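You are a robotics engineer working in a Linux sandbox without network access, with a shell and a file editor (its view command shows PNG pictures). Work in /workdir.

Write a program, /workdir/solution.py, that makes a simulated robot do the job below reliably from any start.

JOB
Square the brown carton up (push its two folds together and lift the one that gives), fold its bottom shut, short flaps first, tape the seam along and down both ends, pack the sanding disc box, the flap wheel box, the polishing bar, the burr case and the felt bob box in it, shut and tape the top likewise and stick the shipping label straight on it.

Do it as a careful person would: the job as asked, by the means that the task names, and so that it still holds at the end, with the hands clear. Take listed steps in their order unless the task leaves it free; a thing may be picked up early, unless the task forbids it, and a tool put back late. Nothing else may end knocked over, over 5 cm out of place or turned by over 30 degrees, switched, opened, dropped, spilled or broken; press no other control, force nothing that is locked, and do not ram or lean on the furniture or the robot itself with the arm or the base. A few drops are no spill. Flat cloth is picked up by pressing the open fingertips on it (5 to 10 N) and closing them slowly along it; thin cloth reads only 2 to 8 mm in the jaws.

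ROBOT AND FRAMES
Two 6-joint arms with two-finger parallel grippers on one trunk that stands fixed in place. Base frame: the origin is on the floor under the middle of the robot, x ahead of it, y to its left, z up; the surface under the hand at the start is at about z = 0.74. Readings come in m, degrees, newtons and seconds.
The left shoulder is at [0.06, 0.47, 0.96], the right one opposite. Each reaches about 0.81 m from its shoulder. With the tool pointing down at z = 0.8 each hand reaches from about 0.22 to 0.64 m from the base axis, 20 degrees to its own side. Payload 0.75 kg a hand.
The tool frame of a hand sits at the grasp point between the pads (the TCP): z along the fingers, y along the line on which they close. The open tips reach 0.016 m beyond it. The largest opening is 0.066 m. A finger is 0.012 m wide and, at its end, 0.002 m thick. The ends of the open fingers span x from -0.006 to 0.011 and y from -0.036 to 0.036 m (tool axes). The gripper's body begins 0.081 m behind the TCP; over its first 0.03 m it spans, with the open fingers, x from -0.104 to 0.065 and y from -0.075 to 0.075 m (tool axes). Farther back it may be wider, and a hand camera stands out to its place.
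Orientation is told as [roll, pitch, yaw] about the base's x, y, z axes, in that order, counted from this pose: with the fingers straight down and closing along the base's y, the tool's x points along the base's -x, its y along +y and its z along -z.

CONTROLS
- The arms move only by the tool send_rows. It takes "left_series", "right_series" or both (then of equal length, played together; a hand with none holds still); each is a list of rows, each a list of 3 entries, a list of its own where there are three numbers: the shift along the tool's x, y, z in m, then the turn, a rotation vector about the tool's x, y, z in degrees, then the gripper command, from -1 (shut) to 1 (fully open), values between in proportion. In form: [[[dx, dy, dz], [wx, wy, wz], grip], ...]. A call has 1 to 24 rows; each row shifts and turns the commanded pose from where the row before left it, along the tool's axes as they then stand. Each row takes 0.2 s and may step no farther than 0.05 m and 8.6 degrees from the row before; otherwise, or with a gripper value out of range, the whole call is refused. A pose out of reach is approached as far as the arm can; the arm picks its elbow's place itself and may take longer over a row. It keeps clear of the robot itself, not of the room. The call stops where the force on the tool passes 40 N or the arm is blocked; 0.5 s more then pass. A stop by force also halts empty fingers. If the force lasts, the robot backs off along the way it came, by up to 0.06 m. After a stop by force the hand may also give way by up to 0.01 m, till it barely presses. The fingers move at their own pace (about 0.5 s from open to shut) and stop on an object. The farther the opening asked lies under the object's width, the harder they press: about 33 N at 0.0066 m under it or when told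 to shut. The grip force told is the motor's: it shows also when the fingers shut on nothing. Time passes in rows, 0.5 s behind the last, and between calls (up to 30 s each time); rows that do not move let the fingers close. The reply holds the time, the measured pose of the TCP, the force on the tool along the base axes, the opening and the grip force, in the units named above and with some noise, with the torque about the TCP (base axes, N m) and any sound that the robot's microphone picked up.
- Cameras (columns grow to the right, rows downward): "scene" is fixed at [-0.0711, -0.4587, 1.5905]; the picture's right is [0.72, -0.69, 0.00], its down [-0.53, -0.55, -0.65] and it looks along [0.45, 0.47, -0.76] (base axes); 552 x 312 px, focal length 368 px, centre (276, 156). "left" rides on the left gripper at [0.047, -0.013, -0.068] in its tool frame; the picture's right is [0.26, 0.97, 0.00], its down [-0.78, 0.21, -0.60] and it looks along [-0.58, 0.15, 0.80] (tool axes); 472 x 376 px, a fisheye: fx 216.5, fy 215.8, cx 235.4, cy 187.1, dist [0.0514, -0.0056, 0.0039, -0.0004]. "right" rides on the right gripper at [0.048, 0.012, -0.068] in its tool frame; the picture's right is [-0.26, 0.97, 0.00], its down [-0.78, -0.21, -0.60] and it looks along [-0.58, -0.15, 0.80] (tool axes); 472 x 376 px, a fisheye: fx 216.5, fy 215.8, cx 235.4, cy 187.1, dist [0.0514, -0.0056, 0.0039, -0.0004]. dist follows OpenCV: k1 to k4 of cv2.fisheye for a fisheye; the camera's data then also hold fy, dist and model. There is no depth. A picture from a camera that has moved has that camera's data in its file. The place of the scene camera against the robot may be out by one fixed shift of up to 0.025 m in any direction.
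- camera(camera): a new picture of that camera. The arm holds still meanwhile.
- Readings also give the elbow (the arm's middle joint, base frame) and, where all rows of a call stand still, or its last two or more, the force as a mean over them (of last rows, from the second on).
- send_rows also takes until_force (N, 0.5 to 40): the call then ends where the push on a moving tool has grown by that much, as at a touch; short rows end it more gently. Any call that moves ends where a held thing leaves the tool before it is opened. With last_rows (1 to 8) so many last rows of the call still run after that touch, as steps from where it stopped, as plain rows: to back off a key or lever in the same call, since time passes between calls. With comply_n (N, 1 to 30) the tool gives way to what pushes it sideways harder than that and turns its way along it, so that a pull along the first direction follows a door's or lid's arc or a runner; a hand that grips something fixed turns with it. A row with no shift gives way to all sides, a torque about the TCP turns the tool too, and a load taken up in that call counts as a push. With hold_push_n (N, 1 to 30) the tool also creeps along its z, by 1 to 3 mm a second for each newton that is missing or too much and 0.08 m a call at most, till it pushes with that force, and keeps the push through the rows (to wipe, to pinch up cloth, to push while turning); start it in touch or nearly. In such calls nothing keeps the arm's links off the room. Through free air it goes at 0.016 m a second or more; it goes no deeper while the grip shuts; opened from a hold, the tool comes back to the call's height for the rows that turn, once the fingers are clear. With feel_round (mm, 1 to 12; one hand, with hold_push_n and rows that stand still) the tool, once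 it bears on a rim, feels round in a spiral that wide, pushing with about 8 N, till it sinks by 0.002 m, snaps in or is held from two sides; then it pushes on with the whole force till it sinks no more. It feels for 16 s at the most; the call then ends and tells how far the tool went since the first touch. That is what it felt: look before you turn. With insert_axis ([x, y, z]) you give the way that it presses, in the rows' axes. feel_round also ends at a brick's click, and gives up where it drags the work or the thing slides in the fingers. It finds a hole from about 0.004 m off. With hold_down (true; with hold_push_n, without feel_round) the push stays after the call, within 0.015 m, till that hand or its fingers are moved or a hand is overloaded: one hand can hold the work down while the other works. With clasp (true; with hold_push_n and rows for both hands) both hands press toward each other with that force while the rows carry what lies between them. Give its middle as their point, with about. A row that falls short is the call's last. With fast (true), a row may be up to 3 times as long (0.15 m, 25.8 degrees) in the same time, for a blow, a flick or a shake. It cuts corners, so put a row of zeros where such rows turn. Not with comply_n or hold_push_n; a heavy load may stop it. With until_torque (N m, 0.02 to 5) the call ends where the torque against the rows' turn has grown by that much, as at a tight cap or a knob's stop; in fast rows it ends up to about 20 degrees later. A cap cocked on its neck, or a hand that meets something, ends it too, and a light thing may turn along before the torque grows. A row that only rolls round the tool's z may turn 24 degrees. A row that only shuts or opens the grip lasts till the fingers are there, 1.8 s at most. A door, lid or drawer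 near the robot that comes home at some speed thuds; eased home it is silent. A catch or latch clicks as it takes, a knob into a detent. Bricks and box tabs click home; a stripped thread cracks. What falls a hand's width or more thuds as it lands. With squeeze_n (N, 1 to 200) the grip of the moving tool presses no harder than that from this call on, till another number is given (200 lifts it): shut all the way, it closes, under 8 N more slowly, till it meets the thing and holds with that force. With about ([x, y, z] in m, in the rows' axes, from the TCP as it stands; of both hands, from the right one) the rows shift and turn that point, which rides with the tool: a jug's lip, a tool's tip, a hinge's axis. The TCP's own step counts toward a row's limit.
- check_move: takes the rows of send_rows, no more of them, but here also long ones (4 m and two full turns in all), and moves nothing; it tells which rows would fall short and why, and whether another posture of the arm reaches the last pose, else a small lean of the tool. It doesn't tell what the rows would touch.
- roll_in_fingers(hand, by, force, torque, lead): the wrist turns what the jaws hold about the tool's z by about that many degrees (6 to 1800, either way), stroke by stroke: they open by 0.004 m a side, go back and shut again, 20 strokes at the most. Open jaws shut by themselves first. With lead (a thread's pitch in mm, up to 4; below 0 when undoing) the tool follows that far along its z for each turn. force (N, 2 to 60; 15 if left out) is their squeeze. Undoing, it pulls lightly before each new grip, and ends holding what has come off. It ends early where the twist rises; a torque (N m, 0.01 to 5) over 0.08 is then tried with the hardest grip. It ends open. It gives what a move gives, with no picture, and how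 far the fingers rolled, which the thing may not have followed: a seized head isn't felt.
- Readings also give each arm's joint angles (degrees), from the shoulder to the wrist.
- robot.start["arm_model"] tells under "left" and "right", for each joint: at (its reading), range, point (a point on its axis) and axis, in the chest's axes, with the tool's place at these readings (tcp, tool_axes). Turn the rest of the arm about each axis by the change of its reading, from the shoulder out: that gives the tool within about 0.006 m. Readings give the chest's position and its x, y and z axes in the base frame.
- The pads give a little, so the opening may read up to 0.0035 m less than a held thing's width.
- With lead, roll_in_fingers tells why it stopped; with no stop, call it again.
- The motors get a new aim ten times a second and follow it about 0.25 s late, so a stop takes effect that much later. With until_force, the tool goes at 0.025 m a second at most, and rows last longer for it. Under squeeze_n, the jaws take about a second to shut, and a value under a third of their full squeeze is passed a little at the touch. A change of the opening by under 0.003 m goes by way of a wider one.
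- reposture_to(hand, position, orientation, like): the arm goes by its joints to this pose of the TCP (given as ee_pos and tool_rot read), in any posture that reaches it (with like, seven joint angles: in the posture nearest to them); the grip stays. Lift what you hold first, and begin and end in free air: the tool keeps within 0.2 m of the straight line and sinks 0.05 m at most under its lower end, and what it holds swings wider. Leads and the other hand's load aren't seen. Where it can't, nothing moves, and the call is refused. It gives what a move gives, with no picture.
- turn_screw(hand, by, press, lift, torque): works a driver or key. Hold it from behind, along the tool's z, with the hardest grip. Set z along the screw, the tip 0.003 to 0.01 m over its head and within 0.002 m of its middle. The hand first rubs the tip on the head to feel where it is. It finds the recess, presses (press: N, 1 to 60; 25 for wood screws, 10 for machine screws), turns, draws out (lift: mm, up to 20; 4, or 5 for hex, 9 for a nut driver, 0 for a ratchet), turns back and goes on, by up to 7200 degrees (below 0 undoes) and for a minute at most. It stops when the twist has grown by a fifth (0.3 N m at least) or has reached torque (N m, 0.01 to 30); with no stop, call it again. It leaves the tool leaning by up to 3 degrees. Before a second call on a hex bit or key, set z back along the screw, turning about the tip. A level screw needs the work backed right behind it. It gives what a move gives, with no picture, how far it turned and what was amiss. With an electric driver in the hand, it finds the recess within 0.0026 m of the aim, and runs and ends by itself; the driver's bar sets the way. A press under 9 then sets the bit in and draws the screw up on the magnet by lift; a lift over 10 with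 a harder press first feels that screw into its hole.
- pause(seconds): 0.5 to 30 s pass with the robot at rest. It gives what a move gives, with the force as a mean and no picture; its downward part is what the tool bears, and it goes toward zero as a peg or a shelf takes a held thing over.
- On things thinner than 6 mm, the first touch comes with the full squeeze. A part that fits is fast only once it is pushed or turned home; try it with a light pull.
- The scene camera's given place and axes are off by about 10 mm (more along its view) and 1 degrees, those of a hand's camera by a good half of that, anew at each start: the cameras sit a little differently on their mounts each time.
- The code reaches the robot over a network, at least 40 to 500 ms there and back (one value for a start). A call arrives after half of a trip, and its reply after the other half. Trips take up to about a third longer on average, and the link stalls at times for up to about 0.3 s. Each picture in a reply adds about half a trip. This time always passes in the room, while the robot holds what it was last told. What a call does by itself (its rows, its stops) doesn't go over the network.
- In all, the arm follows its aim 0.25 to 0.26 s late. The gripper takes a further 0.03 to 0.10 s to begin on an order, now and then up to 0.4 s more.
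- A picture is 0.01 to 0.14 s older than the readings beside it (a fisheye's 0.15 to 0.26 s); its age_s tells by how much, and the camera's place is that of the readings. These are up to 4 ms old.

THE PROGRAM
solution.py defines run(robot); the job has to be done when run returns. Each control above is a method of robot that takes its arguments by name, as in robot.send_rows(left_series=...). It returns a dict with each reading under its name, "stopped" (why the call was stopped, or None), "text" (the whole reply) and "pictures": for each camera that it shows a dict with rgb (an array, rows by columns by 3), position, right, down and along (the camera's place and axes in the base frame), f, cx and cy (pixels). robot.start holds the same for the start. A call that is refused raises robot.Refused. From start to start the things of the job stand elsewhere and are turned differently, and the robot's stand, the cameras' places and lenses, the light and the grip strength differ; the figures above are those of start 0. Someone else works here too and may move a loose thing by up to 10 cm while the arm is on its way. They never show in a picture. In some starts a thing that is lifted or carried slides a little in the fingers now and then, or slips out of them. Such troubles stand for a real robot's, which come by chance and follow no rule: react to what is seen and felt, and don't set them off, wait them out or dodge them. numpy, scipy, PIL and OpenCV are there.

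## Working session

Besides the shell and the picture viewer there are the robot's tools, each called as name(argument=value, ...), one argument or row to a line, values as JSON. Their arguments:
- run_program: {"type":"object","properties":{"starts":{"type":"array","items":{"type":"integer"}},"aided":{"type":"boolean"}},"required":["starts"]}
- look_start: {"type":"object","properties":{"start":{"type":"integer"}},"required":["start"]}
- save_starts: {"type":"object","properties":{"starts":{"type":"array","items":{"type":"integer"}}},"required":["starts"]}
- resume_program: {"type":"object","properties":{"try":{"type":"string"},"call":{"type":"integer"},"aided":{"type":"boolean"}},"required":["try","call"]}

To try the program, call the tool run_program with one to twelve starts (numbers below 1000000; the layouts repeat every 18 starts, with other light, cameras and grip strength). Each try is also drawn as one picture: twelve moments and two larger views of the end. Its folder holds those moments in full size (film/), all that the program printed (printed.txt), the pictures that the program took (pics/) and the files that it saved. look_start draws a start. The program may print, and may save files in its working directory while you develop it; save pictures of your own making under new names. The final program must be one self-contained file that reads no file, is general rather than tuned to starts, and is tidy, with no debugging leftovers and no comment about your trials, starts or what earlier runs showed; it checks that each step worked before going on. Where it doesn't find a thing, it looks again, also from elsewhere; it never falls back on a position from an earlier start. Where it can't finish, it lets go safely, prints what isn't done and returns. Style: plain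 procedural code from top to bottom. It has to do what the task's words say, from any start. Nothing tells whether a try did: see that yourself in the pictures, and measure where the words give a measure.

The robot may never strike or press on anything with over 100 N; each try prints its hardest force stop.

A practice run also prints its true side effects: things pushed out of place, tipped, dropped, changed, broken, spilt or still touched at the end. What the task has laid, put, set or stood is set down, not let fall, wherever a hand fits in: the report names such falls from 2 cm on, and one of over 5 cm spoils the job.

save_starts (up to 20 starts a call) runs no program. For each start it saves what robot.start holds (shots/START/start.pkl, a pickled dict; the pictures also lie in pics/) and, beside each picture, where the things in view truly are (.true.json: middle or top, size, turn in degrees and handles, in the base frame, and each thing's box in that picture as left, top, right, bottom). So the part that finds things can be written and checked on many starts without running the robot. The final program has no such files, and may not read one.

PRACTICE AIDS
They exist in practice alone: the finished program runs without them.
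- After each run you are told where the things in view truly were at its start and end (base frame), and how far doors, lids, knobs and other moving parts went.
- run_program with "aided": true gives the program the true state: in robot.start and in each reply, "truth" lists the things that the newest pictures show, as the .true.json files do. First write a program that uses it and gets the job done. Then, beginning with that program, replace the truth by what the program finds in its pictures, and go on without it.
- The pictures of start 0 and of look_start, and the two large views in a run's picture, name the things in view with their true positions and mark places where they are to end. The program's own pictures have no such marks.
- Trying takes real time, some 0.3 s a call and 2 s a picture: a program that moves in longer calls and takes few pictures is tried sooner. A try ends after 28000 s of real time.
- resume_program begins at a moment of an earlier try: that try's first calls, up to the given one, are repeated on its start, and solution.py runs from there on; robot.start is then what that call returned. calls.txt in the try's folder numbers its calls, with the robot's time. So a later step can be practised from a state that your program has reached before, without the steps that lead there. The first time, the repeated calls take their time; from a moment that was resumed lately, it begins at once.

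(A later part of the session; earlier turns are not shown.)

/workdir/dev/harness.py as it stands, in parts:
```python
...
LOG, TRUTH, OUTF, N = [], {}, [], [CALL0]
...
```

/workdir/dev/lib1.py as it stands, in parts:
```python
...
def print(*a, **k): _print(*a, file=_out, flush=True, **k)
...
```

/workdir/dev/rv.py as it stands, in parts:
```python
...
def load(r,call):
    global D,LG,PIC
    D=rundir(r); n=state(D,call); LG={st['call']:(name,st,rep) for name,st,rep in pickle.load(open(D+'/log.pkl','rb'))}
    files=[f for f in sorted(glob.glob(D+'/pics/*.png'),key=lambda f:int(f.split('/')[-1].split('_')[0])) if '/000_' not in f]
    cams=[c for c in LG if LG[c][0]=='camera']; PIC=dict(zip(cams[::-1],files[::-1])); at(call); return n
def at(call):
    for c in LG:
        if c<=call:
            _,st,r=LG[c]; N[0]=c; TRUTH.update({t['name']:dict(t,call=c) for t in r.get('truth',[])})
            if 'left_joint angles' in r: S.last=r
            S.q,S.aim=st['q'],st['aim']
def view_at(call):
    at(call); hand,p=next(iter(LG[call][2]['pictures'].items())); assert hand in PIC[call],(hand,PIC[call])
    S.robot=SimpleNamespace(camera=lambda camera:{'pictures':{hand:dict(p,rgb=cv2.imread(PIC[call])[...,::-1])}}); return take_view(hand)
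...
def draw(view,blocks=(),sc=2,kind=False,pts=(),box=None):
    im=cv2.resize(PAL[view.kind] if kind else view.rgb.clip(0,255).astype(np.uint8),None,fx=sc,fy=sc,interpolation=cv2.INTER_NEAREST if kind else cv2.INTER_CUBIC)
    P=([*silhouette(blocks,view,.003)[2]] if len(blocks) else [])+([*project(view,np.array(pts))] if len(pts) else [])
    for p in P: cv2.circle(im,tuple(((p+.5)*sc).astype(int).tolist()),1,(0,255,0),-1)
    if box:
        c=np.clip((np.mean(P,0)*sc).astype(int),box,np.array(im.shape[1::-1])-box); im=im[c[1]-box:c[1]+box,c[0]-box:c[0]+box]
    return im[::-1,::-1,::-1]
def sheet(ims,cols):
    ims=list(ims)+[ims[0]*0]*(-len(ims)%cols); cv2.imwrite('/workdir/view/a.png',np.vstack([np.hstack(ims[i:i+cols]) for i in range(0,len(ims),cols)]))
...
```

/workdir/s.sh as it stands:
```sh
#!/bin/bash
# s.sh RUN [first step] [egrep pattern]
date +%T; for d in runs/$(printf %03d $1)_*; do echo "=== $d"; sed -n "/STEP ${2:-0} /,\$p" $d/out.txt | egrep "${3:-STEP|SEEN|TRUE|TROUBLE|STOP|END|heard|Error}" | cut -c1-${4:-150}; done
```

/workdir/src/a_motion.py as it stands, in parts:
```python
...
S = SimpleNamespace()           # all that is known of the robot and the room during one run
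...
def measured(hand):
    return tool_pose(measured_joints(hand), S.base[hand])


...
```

```bash
cd /workdir && python dev/lg.py 54_3 228 246 r | cut -c1-200; sed -n '86,196p;243,329p' src/c_survey.py
```

```text
229 703.2 travel r err[-2  1  2] F[6 2 1] w65.9 [ 19.   9.  93.   3.  73. -30.] [ 0.2 -0.4  0.1 -0.1  0.1  0.5] [[0.487, -0.295, 0.769], 24.0, 0] 
231 710.2 travel r err[ 0 -2 -1] F[1 0 2] w65.9 [ 19.  12. 108.   2.  49. 128.] [-0.3  0.2 -0.1  0.2  0.2 -0.8] [[0.487, -0.295, 0.769], 24.0, 0] 
232 712.8 travel r err[ 0 -3 -1] F[0 0 2] w65.9 [ 19.  13. 112.   1.  42. 175.] [-0.7  0.1 -0.   1.1  0.1 -3.7] [[0.487, -0.295, 0.769], 24.0, 0] 
234 715.1 travel r err[ 1 -2 -1] F[1 1 0] w65.9 [ 19.  13. 113.   2.  42. 174.] [-0.6  0.2 -0.1  0.9 -0.1 -3.1] [[0.487, -0.295, 0.769], 24.0, 0] 
235 717.5 wait r err[ 0 -2 -2] F[2 1 1] w65.9 [ 19.  13. 113.   2.  42. 174.] [-0.6  0.2  0.   0.9 -0.1 -3.1] [[0.487, -0.295, 0.769], 24.0, 0] 
236 718.4 reposture r err[ 0 -2 -2] F[ 0  0 -1] w65.9 [ 19.  13. 113.   2.  42. 174.] [-0.6  0.2  0.   0.9 -0.1 -3.1] [[0.487, -0.295, 0.769], 24.0, 0] 
237 722.8 reposture r err[-9 -2 -7] F[-1  0 -1] w65.9 [ 19.  13. 113.   2.  42. 174.] [  -1.1    0.2    1.1 -176.5  -84.6 -183.6] [[0.487, -0.295, 0.769], 24.0, 0] 
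238 726.1 travel r err[-1  5 16] F[ 0  1 -2] w65.9 [  20.   11.  107. -114.   -7.   -6.] [ 0.4 -1.2 -0.8 -3.  -0.5  2.4] [[0.487, -0.295, 0.769], 24.0, 0] 
239 727.4 reposture r err[ 23 -32  35] F[1 0 0] w65.9 [  20.   11.  107. -114.   -7.   -6.] [ 0.7 -1.3 -0.9  5.4 13.8  0.6] [[0.487, -0.295, 0.769], 24.0, 0] 
240 732.5 travel r err[0 2 3] F[ 0  0 -3] w65.9 [24.  7. 95. -0. 72.  0.] [ 0.4 -0.3 -0.1 -0.5 -0.1  0.4] [[0.487, -0.295, 0.769], 24.0, 0] 
242 739.6 travel r err[ 0  1 -1] F[1 0 2] w65.9 [ 20.  12. 110.   2.  45. 155.] [ 0.2  0.3 -0.2 -0.3  0.2  0.4] [[0.487, -0.295, 0.769], 24.0, 0] 
243 741.3 travel r err[ 0 -1 -1] F[0 0 2] w65.9 [ 19.  13. 112.   2.  42. 173.] [-0.4  0.2 -0.   0.6  0.1 -1.7] [[0.487, -0.295, 0.769], 24.0, 0] 
245 742.8 travel r err[ 1 -2 -3] F[1 0 2] w65.9 [ 19.  13. 113.   2.  42. 175.] [-0.7  0.4 -0.1  1.4 -0.1 -2.6] [[0.487, -0.295, 0.769], 24.0, 0] 
246 745.0 wait r err[0 0 0] F[2 0 1] w65.9 [ 19.  13. 112.   3.  42. 172.] [ 0.   0.   0.1  0.1 -0.2 -0.1] [[0.487, -0.295, 0.769], 24.0, 0] 
def viewpoint(target, azimuth, elevation, distance):
    """The tool pose in which the hand's camera sees the target from there, just clear of the fingers."""
    return shifted(target) @ pointing(azimuth, elevation) @ shifted(0, 0, -distance) @ turned(EY, 14) @ shifted(-0.047, 0, 0.068)


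def look(target, hands, elevation, distance, turn=0):
    """Views of the target from about the side of each hand's shoulder, turned round it by that much."""
    goals = {hand: meant(hand) for hand in HANDS if hand not in hands}
    for hand in hands:
        tried = []
        for a, e, d in grid([-30, -15, 0, 15, 30], [-15, 0, 15], [0, 0.06]):
            goals[hand] = viewpoint(target, bearing(hand, target) + turn + a, elevation + e, distance + d)
            traces = trace([beat(**{name: act(T, OPEN) for name, T in goals.items()})])
            tried.append((strain(traces, blocks_but(), loads=S.load) + 0.02 * norm([a / 20, e / 15, d / 0.06]), goals[hand]))
        goals[hand] = min(tried, key=lambda t: t[0])[1]
    go_open({hand: goals[hand] for hand in hands})
    return [take_view(hand) for hand in hands]


def patches(it, view):
    """Places on the bench where the view shows the thing's colours at about its size."""
    mask = cv2.morphologyEx(np.isin(view.kind, it.colours).astype(np.uint8), cv2.MORPH_CLOSE, np.ones((3, 3)))
    _, _, stats, pixels = cv2.connectedComponentsWithStats(cv2.morphologyEx(mask, cv2.MORPH_OPEN, np.ones((5, 5))))
    places = on_level(view, pixels[1:], it.level)
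    areas = stats[1:, 4] * (norm(places - view.pose[:3, 3]) / S.lens[view.hand]['f']) ** 2
    return places[(areas > 0.0008) & (areas < 0.02) & (np.abs(places[:, 0] - 0.5) < 0.33) & (np.abs(places[:, 1] - 0.03) < 0.66)]


def refine(it, pose, views):
    """The thing's pose near the given one, and a score that is 0 where the views do not bear it out."""
    def shape(y):
        return moved(pose @ placed(*y, 0), it.shape)

    x = fit_edges(it, shape, ZERO, ZERO, vec(0.006, 0.006, 5), views, (7, 4, 3, 2))
    share, length = agreement(it, shape(x), views)
    return pose @ placed(*x, 0), length * share ** 6 if share > 0.75 and length > 0.08 else 0


def locate(it, views):
    """The pose in which the thing's shape fits the views, or None."""
    taken = blocks_but(it.name, 'carton', 'unseen', 'wall')
    seen = [(place, view) for view in views for place in patches(it, view) if gaps(place[None], 0, taken).min() > 0.005]
    fits = [(None, 0)]
    while seen and len(fits) <= 5 * len(it.sides):
        group = max(([(p, view) for p, view in seen if norm(p - place) < 0.04] for place, _ in seen), key=len)
        place = np.median([p for p, _ in group], axis=0)
        seen = [(p, view) for p, view in seen if norm(p - place) >= 0.04]
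        near = sorted((view for _, view in group), key=lambda view: norm(view.pose[:3, 3] - place))[:5]
        proofs = [evidence(it, view, place, norm(corners_of(it.shape)).max() + 0.03) for view in near]
        guess, span = np.r_[place[:2], 0], vec(0.035, 0.035, it.turns / 2)
        for side in it.sides:
            x, _ = best_figures(lambda y: -support(moved(placed(*y, it.level) @ side, it.shape), proofs),
                                guess, guess - span, guess + span, 20)
            fits.append(refine(it, placed(*x, it.level) @ side, near))
    return max(fits, key=lambda fit: fit[1])[0]


def note_place(it, pose):
    S.pose[it.name], S.blocks[it.name] = pose, moved(pose, it.hull)


def search_for(it):
    """Looks all over the bench."""
    for x, y, _ in grid([0.36, 0.56], [-0.42, 0.45, 0.2, -0.2], [0]):
        hand = 'left' if y > 0 else 'right'
        rest(OTHER[hand])
        pose = locate(it, look(vec(x, y, TABLE), [hand], 65, 0.32))
        if pose is not None:
            return note_place(it, pose)
    raise Trouble('the %s is not to be found' % it.name)


def review(views):
    """Notes loose things that the views show to have been moved, and tells whether there are any."""
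    changes = 0
    for it in ITEMS + [GUN]:
        if it.name in S.blocks and it.name not in S.packed and not refine(it, S.pose[it.name], views)[1]:
            pose = locate(it, views)
            if pose is not None and 0.025 < norm((pose - S.pose[it.name])[:3, 3]) < 0.13:
                note_place(it, pose)
                changes += 1
    return changes > 0


def find(it, hand):
    """Takes a close look at a thing where it was last seen, and searches for it if it is gone."""
    for turn in (0, 25, -25, 0, 25):
        place = S.pose[it.name][:3, 3]
        target = apply(S.pose[it.name], -0.04 * EX) if it is GUN else place
        pose = locate(it, look(target, [hand], 70, 0.3 if it is GUN else 0.22, turn))
        if pose is not None:
            note_place(it, pose)
            if norm(pose[:3, 3] - place) < 0.03:
                return pose
        elif turn > 0:
            search_for(it)
    raise Trouble('the %s is not to be made out' % it.name)


def hover_over(it, hand, plan):
    """Brings the hand over a thing and looks again, as it may have been moved. Returns plan() for where it lies now."""
    for _ in range(3):
        go_to_start(plan().reaching)
        pose, score = refine(it, S.pose[it.name], [take_view(hand)])
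        if score:
            note_place(it, pose)
            return plan()
        find(it, hand)
    raise Trouble('the %s does not stay where it was seen' % it.name)


def believe(*boxes):
    """The carton stands in one of these ways, most likely in the first."""
    S.boxes, S.box, S.blocks['carton'] = boxes, boxes[0], [carton_hull(box) for box in boxes]


def work(script, outcome, later=()):
    """Carries out a script that should leave the carton like outcome."""
    try:
        carry_out(script, later)
    finally:
        believe(outcome, S.box)


def fit_carton(guess, views, proofs):
    """The carton's figures near the guess that suit the views best, and how well they do."""
    def lack(box):
        return 0.05 * np.abs(box - guess)[SHEAR:].sum() - support(carton_blocks(box), proofs)

    x, taped = guess, guess[LOWER].mean() > 45
    span = vec(0.11, 0.11, 30, 45 if guess[ROLL] and not taped else 12, *np.zeros(9))
    for share in (1, 0.2):
        x, _ = best_figures(lack, x, x - share * span, np.minimum(x + share * span, changed(x + 99, SHEAR, 88.5)), 12)
        for k in () if guess[ROLL] else (6, 7, 4, 5):
            x = min((changed(x, k, angle) for angle in [guess[k], *range(-60, 91, 6)]), key=lack)
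    flaps = 0.1 if x[SHEAR] > 80 else 1
    spread = vec(0.01, 0.01, 4, 4 * flaps, *[6 * flaps] * 4, *[0 if taped else 2 * flaps] * 4, 0)
    x = fit_edges(CARTON, carton_blocks, x, x, spread, views, (8, 5, 3, 2))
    return x, -lack(x)


def see_carton():
    """Finds out how the carton stands now."""
    for turn, elevation, enough in ((0, 42, 0.85), (25, 55, 0.8), (-25, 55, 0.75), (10, 65, 0.7)):
        centre = level_frame(S.box)[:3, 3]
        views = S.views = look(centre, HANDS, elevation, 0.34, turn)
        review(views)
        proofs = [evidence(CARTON, view, centre, 0.3, 4000) for view in views]
        box, _ = max((fit_carton(guess, views, proofs) for guess in S.boxes), key=lambda fit: fit[1])
        share, length = agreement(CARTON, carton_blocks(box), views)
        if share > enough and length > 0.4:
            return believe(box)
        if share > 0.5:
            believe(box, *S.boxes)
    raise Trouble('the carton is not to be made out')


# ---------------------------------------------------------------- trying again

def back_off():
    """Takes the hands off whatever they touch."""
    wait(1.5)
    for hand in HANDS:
        if has_lost_load(hand):
            let_go(hand, 0)
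        room = gaps(*body(hand, S.q[hand][None], S.opening[hand], S.load[hand]), blocks_but() + [BENCH_TOP]).min()
        for rise, back in ((0.07, 0.03), (0.03, 0.04), (0.02, 0)) if room < 0.025 else ():
            T = shifted(0, 0, rise) @ meant(hand) @ shifted(0, 0, -back)
            try:
                perform([beat(0.006, **{hand: act(between(meant(hand), T, [0.2])[0], S.opening[hand])}),
                         beat(0.015, **{hand: act(T, S.opening[hand])})])
                break
            except Trouble:
                continue
        reposture(hand, S.q[hand])


def insist(action, *arguments, tries=3):
    for left in reversed(range(tries)):
        try:
            return action(*arguments)
        except Trouble:
            back_off()
            if not left:
                raise


def work_until(done, action, *arguments, tries=3):
    """Works on the carton and looks at it, until it is as it should be."""
    for _ in range(tries):
        try:
            action(*arguments)
        except Trouble:
            back_off()
        see_carton()
        if done():
            return
    raise Trouble('the carton does not take the shape that it should')
```

```bash
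cd /workdir && python -c "
import pickle
s=pickle.load(open('shots/0/start.pkl','rb')); m=s['arm_model']['right']
print([j['range'] for j in m['joints']] if 'joints' in m else m.keys())
import json,glob,numpy as np
for k in range(18):
    T={}
    for f in glob.glob('shots/%d/pics/*.true.json'%k):
        d=json.load(open(f)); d=d if isinstance(d,list) else d.get('things',d)
        T.update({t['name']:t for t in d})
    g=T['red tape gun']; h=g['handles'][0]; print(k,round(g['yaw']-np.degrees(np.arctan2(h[1]+.47,h[0]-.06))),end=' | ')
"; cat src/f_pack.py src/g_label.py; sed -n '150,194p' src/d_carton.py
```

```text
dict_keys(['at', 'range', 'point', 'axis', 'slides', 'tcp', 'tool_axes'])
0 -28 | 1 -28 | 

# ---------------------------------------------------------------- packing

def grasp_of(it, crosswise, pitch, along):
    """A way to hold an item: its size as it lies in the fingers, and the tool's pose in its frame."""
    size = it.size[[1, 0, 2]] if crosswise else it.size
    pads = shifted(along, 0, size[2] / 2 - min(0.009, size[2] - 0.016))
    return SimpleNamespace(turn=90 * crosswise, size=size, pads=pads,
                           hold=pads @ pointing(0, 90 - pitch) @ shifted(-0.0025, 0, -0.007))


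def picking(it, hand, grasp, turn, roll):
    """Comes down on an item. Under a rolled hand, the item tips to the fingers as they shut."""
    T = S.pose[it.name] @ turned(UP, grasp.turn + turn) @ grasp.pads @ turned(EX, roll) @ inverse(grasp.pads) @ grasp.hold
    wide = min(OPEN, grasp.size[1] + 0.018)
    T = shifted(0, 0, max(0, TABLE + 0.002 - apply(T, grid([0.0025], [-wide / 2, wide / 2], [TIP]))[:, 2].min())) @ T
    back = unit(S.pose[it.name][:3, :3] @ turned(UP, grasp.turn + turn)[:3, :3] @ -grasp.hold[:3, 2] - T[:3, 2])
    return [beat(step, **{hand: act(shifted(back * way) @ T, opening)})
            for way, opening, step in ((0.08, OPEN, 0.03), (0.04, wide, 0.012), (0, wide, 0.008))]


def placing(slot, hand, grasp, turn, roll, tilt):
    """Sets an item down on its inner edge, with the hand leaning toward the carton's middle."""
    carton, edge = level_frame(S.box), grasp.size / 2 * [np.sign(tilt), -np.sign(slot[1]), -1]
    T = (carton @ shifted(slot + edge) @ turned(EX, np.sign(slot[1]) * roll) @ turned(EY, tilt) @ shifted(-edge)
         @ turned(UP, turn) @ grasp.hold)
    inward, loose = carton[:3, :3] @ (slot * [-0.1, -0.15, 0]), grasp.size[1] + 0.007
    ways = [(inward + 0.19 * UP, 0, 0), (inward + 0.055 * UP, 0, 0.018), (0.04 * UP, 0, 0.007), (ZERO, 0, 0.005),
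            (inward + 0.03 * UP, loose, 0.005), (inward + 0.17 * UP, loose, 0.025)]
    return [beat(step, **{hand: act(shifted(way) @ T, opening)}) for way, opening, step in ways]


def hand_for(it):
    return 'left' if S.pose[it.name][1, 3] > 0 else 'right'


def slot_of(it, mirror):
    return np.r_[it.slot * mirror, FLOOR + it.size[2] / 2]


def packing_plan(it, slot):
    """The best grasp on an item, with scripts to pick it up and to set it in its slot."""
    hand, around = hand_for(it), blocks_but(it.name)
    walls = [(T @ shifted(0, 0.02, 0), half + [0, 0.02, 0]) for k, (T, half) in enumerate(carton_blocks(S.box)) if k % 3 < 2]
    within = walls + [b for name in S.packed for b in S.blocks[name]]
    plan = SimpleNamespace(cost=np.inf)
    for along, crosswise, pitch in itertools.product((0, -0.011, 0.011), range(1 + (it.size[0] < 0.058)), range(-32, 41, 8)):
        grasp = grasp_of(it, crosswise, pitch, along)
        cost, pick = easiest(partial(picking, it, hand, grasp), [(0, 180), (0, -9, 9, -18, 18)], [0, 0.1], around)
        cost += 30 * abs(along) + 30 * grasp.size[1]
        if cost < plan.cost:
            more, place = easiest(partial(placing, slot, hand, grasp), [(0, 180), (15, 21), (0, -12, 12)], [0, 0.02, 0.06], within)
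            if cost + more < plan.cost:
                plan = SimpleNamespace(cost=cost + more, grasp=grasp, reaching=pick, placing=place)
    return plan


def in_carton(it, hand, slot):
    """Looks into the carton, and notes the item as packed if it lies there."""
    carton = level_frame(S.box)
    view, = look(apply(carton, slot * [0.5, 0.5, 0]), [hand], 80, 0.27)
    others = [kind for kind in range(HIDDEN) if kind not in (*it.colours, DARK, WHITE)]
    origin, directions, votes = evidence(thing(it.name, it.colours, others), view, carton[:3, 3], 0.15, 8000)
    walls = [b for k, b in enumerate(carton_blocks(S.box)) if k % 3 < 2]
    free = depths(walls, origin, directions) > (TABLE + 0.045 - origin[2]) / directions[:, 2]
    proofs = [(origin, directions[free], votes[free])]
    x, lack = best_figures(lambda y: -support(moved(carton @ placed(*y, slot[2]), it.shape), proofs),
                           slot * [1, 1, 0], [-0.095, -0.06, -90], [0.095, 0.06, 90], 25)
    if lack > -25:
        return False
    note_place(it, carton @ placed(*x, slot[2]))
    S.packed.append(it.name)
    return True


def pack_item(it, slot):
    hand = hand_for(it)
    rest(OTHER[hand])
    if it.name not in S.blocks:
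        see_carton()
        if in_carton(it, hand, slot):
            return
        find(it, hand)
        return pack_item(it, slot)
    plan = hover_over(it, hand, lambda: packing_plan(it, slot))
    carry_out(plan.reaching)
    lifting = [beat(0.008, **{hand: act(shifted(0, 0, z) @ meant(hand))}) for z in (0, 0.02, 0.07)]
    grip(hand, it, plan.grasp.size[1], 20)
    take_up(hand, it, load_of(apply(inverse(plan.grasp.hold), CORNERS * plan.grasp.size / 2), 1))
    try:
        perform(lifting[1:])
        carry_out(plan.placing[:4])
    except Trouble:
        back_off()
        if S.load[hand].weight:
            carry_out(lifting[::-1])
            let_go(hand, OPEN)
            note_place(it, S.pose[it.name])
        raise
    let_go(hand, plan.grasp.size[1] + 0.007)
    perform(plan.placing[4:])
    if not in_carton(it, hand, slot):
        raise Trouble('the %s is not in the carton' % it.name)


def reaching_in():
    """Stands for the packing when a place for the carton is chosen: each hand upright over its middle."""
    return [job([beat(**{hand: touch(vec(0, 0, z), pointing(90 + 90 * SIDE[hand], 90))}) for z in (-0.03, 0.15)]) for hand in HANDS]


def pack():
    mirror = min(CORNERS[::2, :2], key=lambda signs: sum(packing_plan(it, slot_of(it, signs)).cost for it in ITEMS))
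    for it in ITEMS:
        insist(pack_item, it, slot_of(it, mirror), tries=5)
        see_carton()
    for it in ITEMS:
        del S.blocks[it.name]


# ---------------------------------------------------------------- the label

LABEL_PLACE = shifted(0, HALF_WIDTH / 2, LID)
LOOSE_LABEL = thing('label', [WHITE, GREY], [BENCH, CARD, ORANGE], shading=0.3)


def pinch(style, x, z, opening=0.0):
    """The left hand on the label's free end, moved by x and z in the label's frame."""
    skew, pitch, roll = style
    return touch(vec(x - 0.032, 0, z), pointing(skew, pitch, math.copysign(90, roll)), opening)


def peeling(style):
    return [beat(left=pinch(style, -0.05, 0.03, 0.026)), beat(0.01, left=pinch(style, -0.028, 0, 0.026)),
            beat(0.006, left=pinch(style, 0, 0, 0.026)), beat(rows=5, left=pinch(style, 0, 0)),
            beat(0.004, left=pinch(style, -0.014, 0.01)), beat(0.005, left=pinch(style, -0.034, 0.03)),
            beat(0.01, left=pinch(style, -0.06, 0.09))]


def sticking(style, slip=np.eye(4)):
    """The right hand pins the label down while the left lets go, and then dabs it on all along."""
    def finger(x, z, force=0):
        return touch(vec(x, 0, z), pointing(107, 55), 0, -force * UP, x=0.0085)

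    def held(x, z, opening=0.0):
        return act(shifted(x, 0, z) @ inverse(slip) @ pinch(style, 0, 0).pose, opening)

    script = [beat(left=held(0.008, 0.07), right=finger(0.06, 0.09)), beat(0.01, left=held(0.008, 0.045)),
              beat(0.005, left=held(0, 0.009), right=finger(0.025, 0.04)), beat(0.006, right=finger(0.025, 0)),
              beat(rows=3, right=finger(0.025, -0.001, 6)), beat(rows=4, left=held(0, 0.011, 0.01)),
              beat(0.004, left=held(-0.03, 0.011, 0.01)), beat(left=held(-0.08, 0.07, 0.01))]
    for x in (0.025, 0.039, 0.012, 0, -0.013, -0.026, -0.039):
        script += [beat(0.015, right=finger(x, 0.012)), beat(0.005, right=finger(x, -0.001)),
                   beat(rows=3, right=finger(x, -0.001, 7)), beat(0.005, right=finger(x, 0.012))]
    return script + [beat(right=finger(0, 0.07))]


def label_near(T, views, sag):
    """Where the label is in the frame T, give or take how far its free end may sag."""
    def shape(x):
        return moved(T @ placed(*x[:3], 0) @ shifted(-0.032, 0, 0) @ turned(EY, x[3]) @ shifted(0.032, 0, 0), LABEL.shape)

    proofs = [evidence(LOOSE_LABEL, view, T[:3, 3], 0.09, 2500) for view in views]
    x, _ = best_figures(lambda y: -support(shape(y), proofs), np.zeros(4), [-0.03, -0.03, -40, 0], [0.03, 0.03, 40, sag], 20)
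    x = fit_edges(LOOSE_LABEL, shape, x, x, vec(0.005, 0.005, 5, sag / 4), views, (5, 3, 2))
    share, length = agreement(LOOSE_LABEL, shape(x), views)
    if share < 0.7 or length < 0.1:
        raise Trouble('the label is not where it should be')
    return placed(*x[:3], 0)


def stick_label():
    rest('right')
    source, place = find(LABEL, 'left'), level_frame(S.box) @ LABEL_PLACE

    def cost(x):
        return (strain(trace(peeling(x)), blocks_but(LABEL.name), source)
                + strain(trace(sticking(x)[:8]), blocks_but('carton'), place) + abs(x[0]) / 25 + abs(x[1] - 22) / 15)

    style, _ = best_figures(cost, [0, 22, 1], [-30, 20, -1], [30, 36, 1], 12)
    carry_out(set_at(source, peeling(style)))
    go_to_start(set_at(place, sticking(style)))
    views = look(place[:3, 3] + 0.06 * UP, ['right'], 62, 0.2)
    slip = label_near(measured('left') @ inverse(pinch(style, 0, 0).pose), views, 35)
    carry_out(set_at(place, sticking(style, slip)))
    rest('left')
    if abs(yaw_of(label_near(place, look(place[:3, 3], ['right'], 70, 0.22), 0))) > 5:
        print('The label is not quite straight.')


# ---------------------------------------------------------------- the job

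def square_up():
    S.drags = 0
    work_until(lambda: abs(S.box[SHEAR]) < 15, open_carton, tries=6)


def is_top_up():
    """Standing, the carton has the same outline either way up, so the tape has to tell."""
    if S.box[ROLL]:
        return False
    top = TABLE + LID + LONG_HINGE + LONG_FLAP - level_frame(S.box)[2, 3]
    taped = np.median([max(tape_contrast(view, vec(x, 0, top), UP) for view in S.views) for x in np.linspace(-0.08, 0.08, 5)]) > 0.1
    if taped != (S.box[UPPER].mean() > 45):
        believe(tipped(tipped(S.box)))
    return not taped


def turn_over():
    jobs = [folding_job(SPREADING), folding_job(SHORT_FOLDING), folding_job(long_foldings()), *reaching_in()]
    work_until(is_top_up, lambda: move_carton(tipped(S.box), jobs if S.box[ROLL] else []), tries=6)


STEPS = [('finding the things', survey),
         ('squaring the carton up', square_up),
         ('turning it bottom up', lambda: tip_carton(folding_job(SHORT_FOLDING), folding_job(long_foldings()))),
         ('folding the short bottom flaps', fold_short_flaps),
         ('folding the long bottom flaps', fold_long_flaps),
         ('taping the bottom', tape_seam),
         ('turning it top up', turn_over),
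         ('spreading the top flaps', spread_long_flaps),
         ('packing the five things', pack),
         ('folding the short top flaps', fold_short_flaps),
         ('folding the long top flaps', fold_long_flaps),
         ('taping the top', tape_seam),
         ('sticking the label on', stick_label)]


def finish():
    rest(*HANDS)


def run(robot):
    begin(robot)
    for k, (_, step) in enumerate(STEPS):
        try:
            step()
        except (Trouble, robot.Refused) as trouble:
            print('Stopped, as %s. Not done: %s.' % (trouble, ', '.join(name for name, _ in STEPS[k:])))
            break
    finish()
def job(*scripts, **loads):
    """A piece of work on the carton: for a place of the carton, it gives the strain of each of the ways to do it."""
    ways = [trace(script) for script in scripts]
    return lambda station: [strain(traces, blocks_but('carton'), station, loads) for traces in ways]


def move_carton(goal, jobs):
    """Brings the carton, shaped like goal, to the place that suits the next jobs best."""
    box, blocks, points, walls = S.box, blocks_but('carton'), carton_points(S.box), carton_blocks(S.box)
    if box[ROLL] == goal[ROLL]:
        manner, heights = (0.002, 7, 0.05) if S.packed else (0.008, 5, 0.05), (0.004, 0.028)
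    else:
        manner, heights = (0.012, 5, 0.012), (0.035, 0.055) if goal[ROLL] else (0.025, 0.029)

    def cost(x):
        way = carton_way(box, changed(goal, slice(3), x[:3]))
        script = clasping(way, *manner, x[3:])
        hands = np.vstack([apply(a.pose, HAND_BODY) for a in script[2].acts.values()])
        return (strain(trace(script), blocks) + crowding(hands, walls, 0)
                + crowding(np.vstack([apply(T, points) for T in way[1:]]), blocks) + tightness(vec(x[0] - S.edge - 0.055) / 0.03)
                + sum(min(task(placed(*x[:3], way[-1][2, 3]))) for task in jobs))

    x, least = good_figures(cost, [*box[:3], 42, 0, 42, 0, 0], [0.31, -0.1, -110, 30, -40, 30, -40, heights[0]],
                            [0.52, 0.14, -12, 65, 30, 65, 30, heights[1]], (3, 5, UNFIT, UNFIT))
    if least > 3 * UNFIT:
        raise Trouble('there is no place for the carton at which the work can go on')
    goal = changed(goal, [0, 1, 2, SHEAR], [*x[:3], 0])
    work(clasping(carton_way(box, goal), *manner, x[3:]), goal)


def tip_carton(*jobs):
    goal = tipped(S.box)
    work_until(lambda: S.box[ROLL] == goal[ROLL], move_carton, goal, jobs)


def shift_carton(*jobs):
    def worst():
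        return max(min(task(level_frame(S.box))) for task in jobs)

    if worst() > 3:
        work_until(lambda: worst() < 2 * UNFIT, lambda: move_carton(S.box, jobs))


# ---------------------------------------------------------------- flaps
Traceback (most recent call last):
  File "<string>", line 11, in <module>
    g=T['red tape gun']; h=g['handles'][0]; print(k,round(g['yaw']-np.degrees(np.arctan2(h[1]+.47,h[0]-.06))),end=' | ')
      ~^^^^^^^^^^^^^^^^
KeyError: 'red tape gun'
```

```bash
cd /workdir && python -c "
import pickle
s=pickle.load(open('shots/0/start.pkl','rb')); print(s['arm_model']['right']['range'])"; ./s.sh 054_start16 2>/dev/null | head -3; awk '/STEP 8/{f=1} f' runs/054_start16/out.txt | grep -v -e agreement -e TRUE -e SEEN | sed 's/|.*//' | cut -c1-190 | head -48; ls runs/054_start16/
```

```text
[[-175.0, 175.0], [-104.0, 70.0], [0.0, 0.0], [2.0, 178.0], [-175.0, 175.0], [-105.0, 126.0], [-175.0, 175.0]]
05:46:37
=== runs/044_start0
0 t0 STEP 0 finding the things
266 t835 STEP 8 packing the five things
271 t875    place sanding disc box [0.259 0.319 0.759] 16 err [-0.9 -1.2  0. ] 0.0 tilt 0
275 t883    place sanding disc box [0.259 0.319 0.759] 16 err [-0.9 -1.2  0. ] 0.1 tilt 0
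279 t891    place sanding disc box [0.259 0.319 0.759] 16 err [-0.7 -1.4  0. ] -0.1 tilt 0
279 t891 TROUBLE the sanding disc box does not stay where it was seen ['run', 'pack', 'insist', 'pack_item', 'hover_over']
285 t900    place sanding disc box [0.259 0.32  0.759] 16 err [-1.1 -0.1  0. ] 0.1 tilt 0
287 t905    pack_item l err[ 0 -1  1] F[ 1 -1  2] w66.0 
288 t906    pack_item l err[1 0 0] F[ 1 -2  3] w66.0 
290 t915    pack_item l err[ 1  1 -1] F[ 0  0 -5] w56.2 
293 t926    pack_item l err[1 0 0] F[ 2 -3  2] w55.9 
294 t929    pack_item l err[-1  3 -3] F[-2  3  0] w56.2 
296 t934    pack_item l err[ 5  0 -3] F[ 0  2 -2] w63.2 
299 t940 TROUBLE the sanding disc box is not in the carton ['<module>', 'run', 'pack', 'insist', 'pack_item']
336 t1003 TROUBLE the sanding disc box is not to be found ['pack', 'insist', 'pack_item', 'find', 'search_for']
373 t1067 TROUBLE the sanding disc box is not to be found ['pack', 'insist', 'pack_item', 'find', 'search_for']
410 t1132 TROUBLE the sanding disc box is not to be found ['pack', 'insist', 'pack_item', 'find', 'search_for']
413 t1136 END FAILED in 8: the sanding disc box is not to be found cpu 286
calls.txt
film
film.png
log.pkl
out.txt
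pics
printed.txt
solution.py
state_0.pkl
state_108.pkl
state_121.pkl
state_138.pkl
state_153.pkl
state_166.pkl
state_178.pkl
state_190.pkl
state_230.pkl
state_232.pkl
state_244.pkl
state_258.pkl
state_266.pkl
state_306.pkl
state_343.pkl
state_380.pkl
state_86.pkl
state_95.pkl
```

```bash
cd /workdir && cat > /tmp/h2.py <<'E'
load('54_16',266)
ims=[]
cs=[c for c in PIC if 266<c<301 and 'scene' not in PIC[c]]
print(cs)
for c in [cs[0],cs[1],cs[-2],cs[-1]]:
    v=view_at(c); ims.append(draw(v,S.blocks['sanding disc box']+S.blocks['label'],sc=1))
sheet(ims,2)
for c in (266,287,288,289,290,293,296,299):
    at(c); print(c,[(TRUTH[n]['centre'],TRUTH[n].get('yaw'),TRUTH[n].get('tilt'),TRUTH[n]['call']) for n in ('shipping label','sanding disc box')], measured('left')[:3,3], measured('left')[:3,2])
E
python dev/rv.py /tmp/h2.py; grep STOP runs/054_start16/out.txt | cut -c1-160; cat src/d_carton.py | sed -n '1,149p'
```

```text
[299, 285, 279, 277, 275, 273, 271, 269]
266 [([0.325, 0.302, 0.764], -120.0, 153, 266), ([0.26, 0.32, 0.759], 106.0, 0, 266)] [0.26  0.145 0.992] [ 0.29  -0.478 -0.829]
287 [([0.325, 0.302, 0.764], -120.0, 153, 287), ([0.26, 0.32, 0.759], 106.0, 0, 287)] [0.264 0.299 0.812] [-0.113  0.395 -0.912]
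288 [([0.329, 0.306, 0.76], -128.0, 152, 288), ([0.259, 0.32, 0.759], 106.0, 0, 288)] [0.262 0.315 0.775] [-0.113  0.389 -0.914]
289 [([0.327, 0.307, 0.76], -136.0, 145, 289), ([0.259, 0.322, 0.759], 108.0, 0, 289)] [0.262 0.316 0.774] [-0.111  0.39  -0.914]
290 [([0.317, 0.316, 0.812], -76.0, 107, 290), ([0.259, 0.322, 0.829], 106.0, 1, 290)] [0.261 0.316 0.843] [-0.115  0.387 -0.915]
293 [([0.281, -0.059, 0.845], 14.0, 83, 293), ([0.329, -0.074, 0.832], -88.0, 14, 293)] [ 0.334 -0.068  0.844] [-0.223 -0.414 -0.883]
296 [([0.301, -0.064, 0.816], 122.0, 143, 296), ([0.323, -0.079, 0.766], -88.0, 0, 296)] [ 0.339 -0.068  0.956] [-0.216 -0.416 -0.883]
299 [([0.301, -0.064, 0.816], 123.0, 144, 299), ([0.323, -0.079, 0.766], -88.0, 0, 299)] [0.31  0.006 0.978] [ 0.089 -0.169 -0.982]
100 t243 STOP stopped in row 6 (left hand): the force on the tool passed its limit at 48 N (the readings are from after the stop); the commanded pose is now the
113 t273 STOP stopped in row 6 (left hand): the force on the tool passed its limit at 61 N (the readings are from after the stop); the commanded pose is now the


# ---------------------------------------------------------------- squaring up

def carton_points(box):
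    """Points along the edges of the walls and flaps, in the carton's upright frame."""
    spots = grid([-1, -0.5, 0, 0.5, 1], [1], [-1, 1])
    return apply(inverse(level_frame(box)), np.vstack([apply(T, spots * half) for T, half in carton_blocks(box)]))


def crowding(points, blocks, least=0.004):
    return tightness((gaps(points[None], 0, blocks)[0] - least) / 0.012)


def squaring(opened, style, floor=0.0):
    """Raises the right fold against the left hand, then bends the tube well past square so that it stays open.

    The frame lies on the table under the left fold; opened is the angle that the short walls have at the start.
    A fold gives only if it is pushed right on its crease, so the right fingertip first feels for the table: floor.
    """
    def left(x, z, tilt, push=ZERO):
        return touch(vec(x, 0, z), pointing(skew, 90 - tilt, left_roll), 0, push)

    def right(angle, x=0.0, z=0.0, tilt=15, push=ZERO, finger=1):
        fold = 2 * vec(HALF_LENGTH + HALF_WIDTH * cos(angle), 0, HALF_WIDTH * sin(angle)) + [-0.006, 0, floor + 0.004]
        axes = turned(EX, 15 * (finger < 0)) @ pointing(180, 90 - tilt, right_roll)
        return touch(fold + [x, 0, z], axes, OPEN, push, y=-finger * sin(right_roll) * OPEN / 2)

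    def tilt(angle):
        return np.interp(angle, [60, 65, 85, 98], [first_tilt, 38, 46, 50])

    def squeeze(angle, step, rows=1):
        force = np.interp(angle, [7, 12, 25, 40, 60], [16, 14, 8, 4, 2]) * EX
        return beat(step, rows, left=left(-0.006, 0, tilt(angle), force - 2 * UP), right=right(angle, push=-force))

    first_tilt, skew, left_roll, right_roll = *style[:2], *np.copysign(90, style[2:])
    room, low = max(0, 0.11 * cos(opened) - 0.01), -0.0102 * (opened < 4)
    feeling = [beat(step, left=left(-0.006, z, tilt(opened), -force * UP), right=right(opened, 0.014, low + z, push=-force * UP))
               for z, step, force in ((0.09, 0, 0), (0.013, 0.015, 0), (0, 0.003, 2))]
    lifting = [beat(0.003, right=right(opened, 0.011)), beat(0.003, right=right(opened)), squeeze(opened, 0.004, 4),
               *(squeeze(angle, 0.002 + angle / 5000) for angle in (7, 12, 25) if angle > opened)]
    bending = [*(squeeze(angle, 0.01) for angle in (40, 50, 60) if angle > opened),
               beat(0.003, left=left(-0.006, 0.008, tilt(opened) + 2, 2 * EX)),
               *(beat(0.012, left=left(room - 0.006, 0.01, tilt(angle), 2 * EX), right=right(angle, room, z, push=-2 * EX))
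                 for angle, z in ((65, -0.003), (85, -0.007), (98, -0.012)) if angle > opened),
               beat(0.003, right=right(98, room, -0.018, 10, -2 * EX)),
               beat(left=left(room - 0.09, 0.04, 50)), beat(left=left(room - 0.2, 0.15, 40)),
               *(beat(0.008, right=right(angle, room - 0.065, 0.001, 0, -force * UP, -1))
                 for angle, force in ((110, 5), (120, 5), (130, 6), (136, 8)))]
    leaving = [beat(0.01, right=right(angle, room - 0.06, z, 0, finger=-1))
               for angle, z in ((130, 0.004), (115, 0.006), (100, 0.011), (90, 0.036))]
    return feeling, lifting, bending, leaving


def dragging(start, goal, style):
    """Two fingertips press on the flat carton and draw it along."""
    def finger(side, share, z, force):
        hand = HANDS[side > 0]
        along, across, elevation = style[3:] if side > 0 else style[:3]
        point = apply(placed(*(start + (goal - start) * share)), vec(side * along, across, z))
        return touch(point, pointing(bearing(hand, point), elevation), 0, -force * UP, x=0.0085)

    return [both(finger, 0, 0.08, 0), both(finger, 0, 0.025, 0, step=0.015), both(finger, 0, 0.007, 0, step=0.004),
            both(finger, 0, 0.006, 5, rows=2), both(finger, 0.5, 0.006, 5, step=0.006), both(finger, 1, 0.006, 5, step=0.006),
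            both(finger, 1, 0.02, 0, step=0.005), both(finger, 1, 0.08, 0)]


def open_carton():
    """Squares the carton up, or first draws it to where both folds can be got at."""
    box, blocks, opened = S.box, blocks_but('carton'), 90 - S.box[SHEAR]
    swept = grid(np.linspace(-0.185, 0.185, 15), np.linspace(-0.124, 0.124, 11), [0.025])

    def fold_frame(x):
        return placed(*x[:3]) @ shifted(-HALF_LENGTH - HALF_WIDTH * cos(opened), x[3], 0)

    def cost(x):
        return (strain(trace(sum(squaring(opened, x[4:])[:3], [])), blocks, fold_frame(x))
                + crowding(apply(placed(*x[:3]), swept), blocks, 0) + tightness(vec(x[0] - S.edge - 0.06) / 0.02)
                + norm((x - plain) * [4, 4, 0.01, 5, 0.01, 0.01, 0, 0]))

    def scripts(floor=0.0):
        return [set_at(fold_frame(here), part) for part in squaring(opened, here[4:], floor)]

    def span():
        return norm((measured('right') - measured('left'))[:2, 3])

    plain, lowest, highest = np.r_[box[:3], 0, 33, 0, 1, 1], [-0.03, 27, -30, -1, -1], [0.03, 35, 30, 1, 1]
    here, here_cost = best_figures(cost, plain, [*box[:3], *lowest], [*box[:3], *highest], 8)
    if opened < 8 and here_cost > 2.5 + 14 * S.drags:
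        there, there_cost = good_figures(cost, here, [0.3, -0.08, -120, *lowest], [0.56, 0.16, -60, *highest], (1.5, 2, 2.5, 3))
        if there_cost < here_cost - 0.5:
            style, _ = best_figures(lambda y: strain(trace(dragging(box[:3], there[:3], y)), blocks) + norm(y[1::3]) * 8,
                                    [0.1, 0, 80] * 2, [0.07, -0.03, 65] * 2, [0.14, 0.03, 85] * 2, 6)
            S.drags += 1
            return work(dragging(box[:3], there[:3], style), changed(box, slice(3), there[:3]))
    go_to_start(sum(scripts(), []))
    if review([take_view(hand) for hand in HANDS]):
        return
    middle = apply(placed(*box[:3]), 0.025 * cos(opened) * EX)
    work(scripts()[0], changed(box, [0, 1, SHEAR], [middle[0], middle[1], 0]), sum(scripts()[1:], []))
    _, lifting, bending, leaving = scripts(np.clip(lag_of('right')[2] - 0.0015, -0.003, 0.003))
    perform(lifting[:1])
    learn_lag(['right'], 1)
    perform(lifting[1:3])
    before = span()
    perform(lifting[2:])
    if opened < 8 and before - span() < 0.009:
        perform(lifting[::-1])
        raise Trouble('the folds do not give')
    perform(bending)
    wait(20 if opened < 60 else 10)
    perform(leaving)


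# ---------------------------------------------------------------- turning and shifting the carton

def tipped(box):
    """The carton after a quarter turn that takes its top away from the robot."""
    upper, lower = (np.full(4, 90.0 * (box[end].mean() > 45)) for end in (UPPER, LOWER))
    return np.r_[box[:3], 0, upper, lower, 0] if box[ROLL] else np.r_[box[:3], 0, lower, upper, 90]


def carton_way(box, goal):
    """The poses through which the carton's upright frame is taken to the goal: first along the bench, then over."""
    before, after = (level_frame(b)[2, 3] - TABLE for b in (box, goal))
    way = [placed(*(box + (goal - box) * t)[:3], TABLE + before) for t in np.linspace(0, 1, 2 + int(abs(goal[2] - box[2]) / 10))]
    return way + [placed(*goal[:3], TABLE + before * cos(tip) + after * sin(tip)) @ turned(EX, -tip)
                  for tip in range(15, 91, 15) if box[ROLL] != goal[ROLL]]


def clasping(way, lift, force, opening, style):
    """Both hands press on the end walls and take the carton along its way.

    The carton can swing between the fingertips, so they press on it above the middle of the side that is to be up.
    """
    up = way[-1][2, :3]

    def hand(side, T, rise, gap, push):
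        cone, lean = style[2:4] if side > 0 else style[:2]
        axes = turned(EX, atan(-up[1], up[2]) / 2 - lean) @ pointing(90 + 90 * side, cone)
        pose = touch(side * (HALF_LENGTH + BOARD + gap) * EX + style[4] * up, axes, x=-0.0035).pose
        return act(shifted(0, 0, rise) @ T @ pose, opening, -side * push * T[:3, 0])

    return [both(hand, way[0], 0.07, 0.028, 0), both(hand, way[0], 0, 0.014, 0, step=0.018), both(hand, way[0], 0, 0, 0, step=0.004),
            both(hand, way[0], 0, -0.002, force, rows=3), *(both(hand, T, lift, -0.002, force, step=0.01, rows=2) for T in way),
            both(hand, way[-1], -0.001, -0.002, force, step=0.003), both(hand, way[-1], 0, 0.008, 0, step=0.003),
            both(hand, way[-1], 0.07, 0.028, 0, step=0.018)]
```

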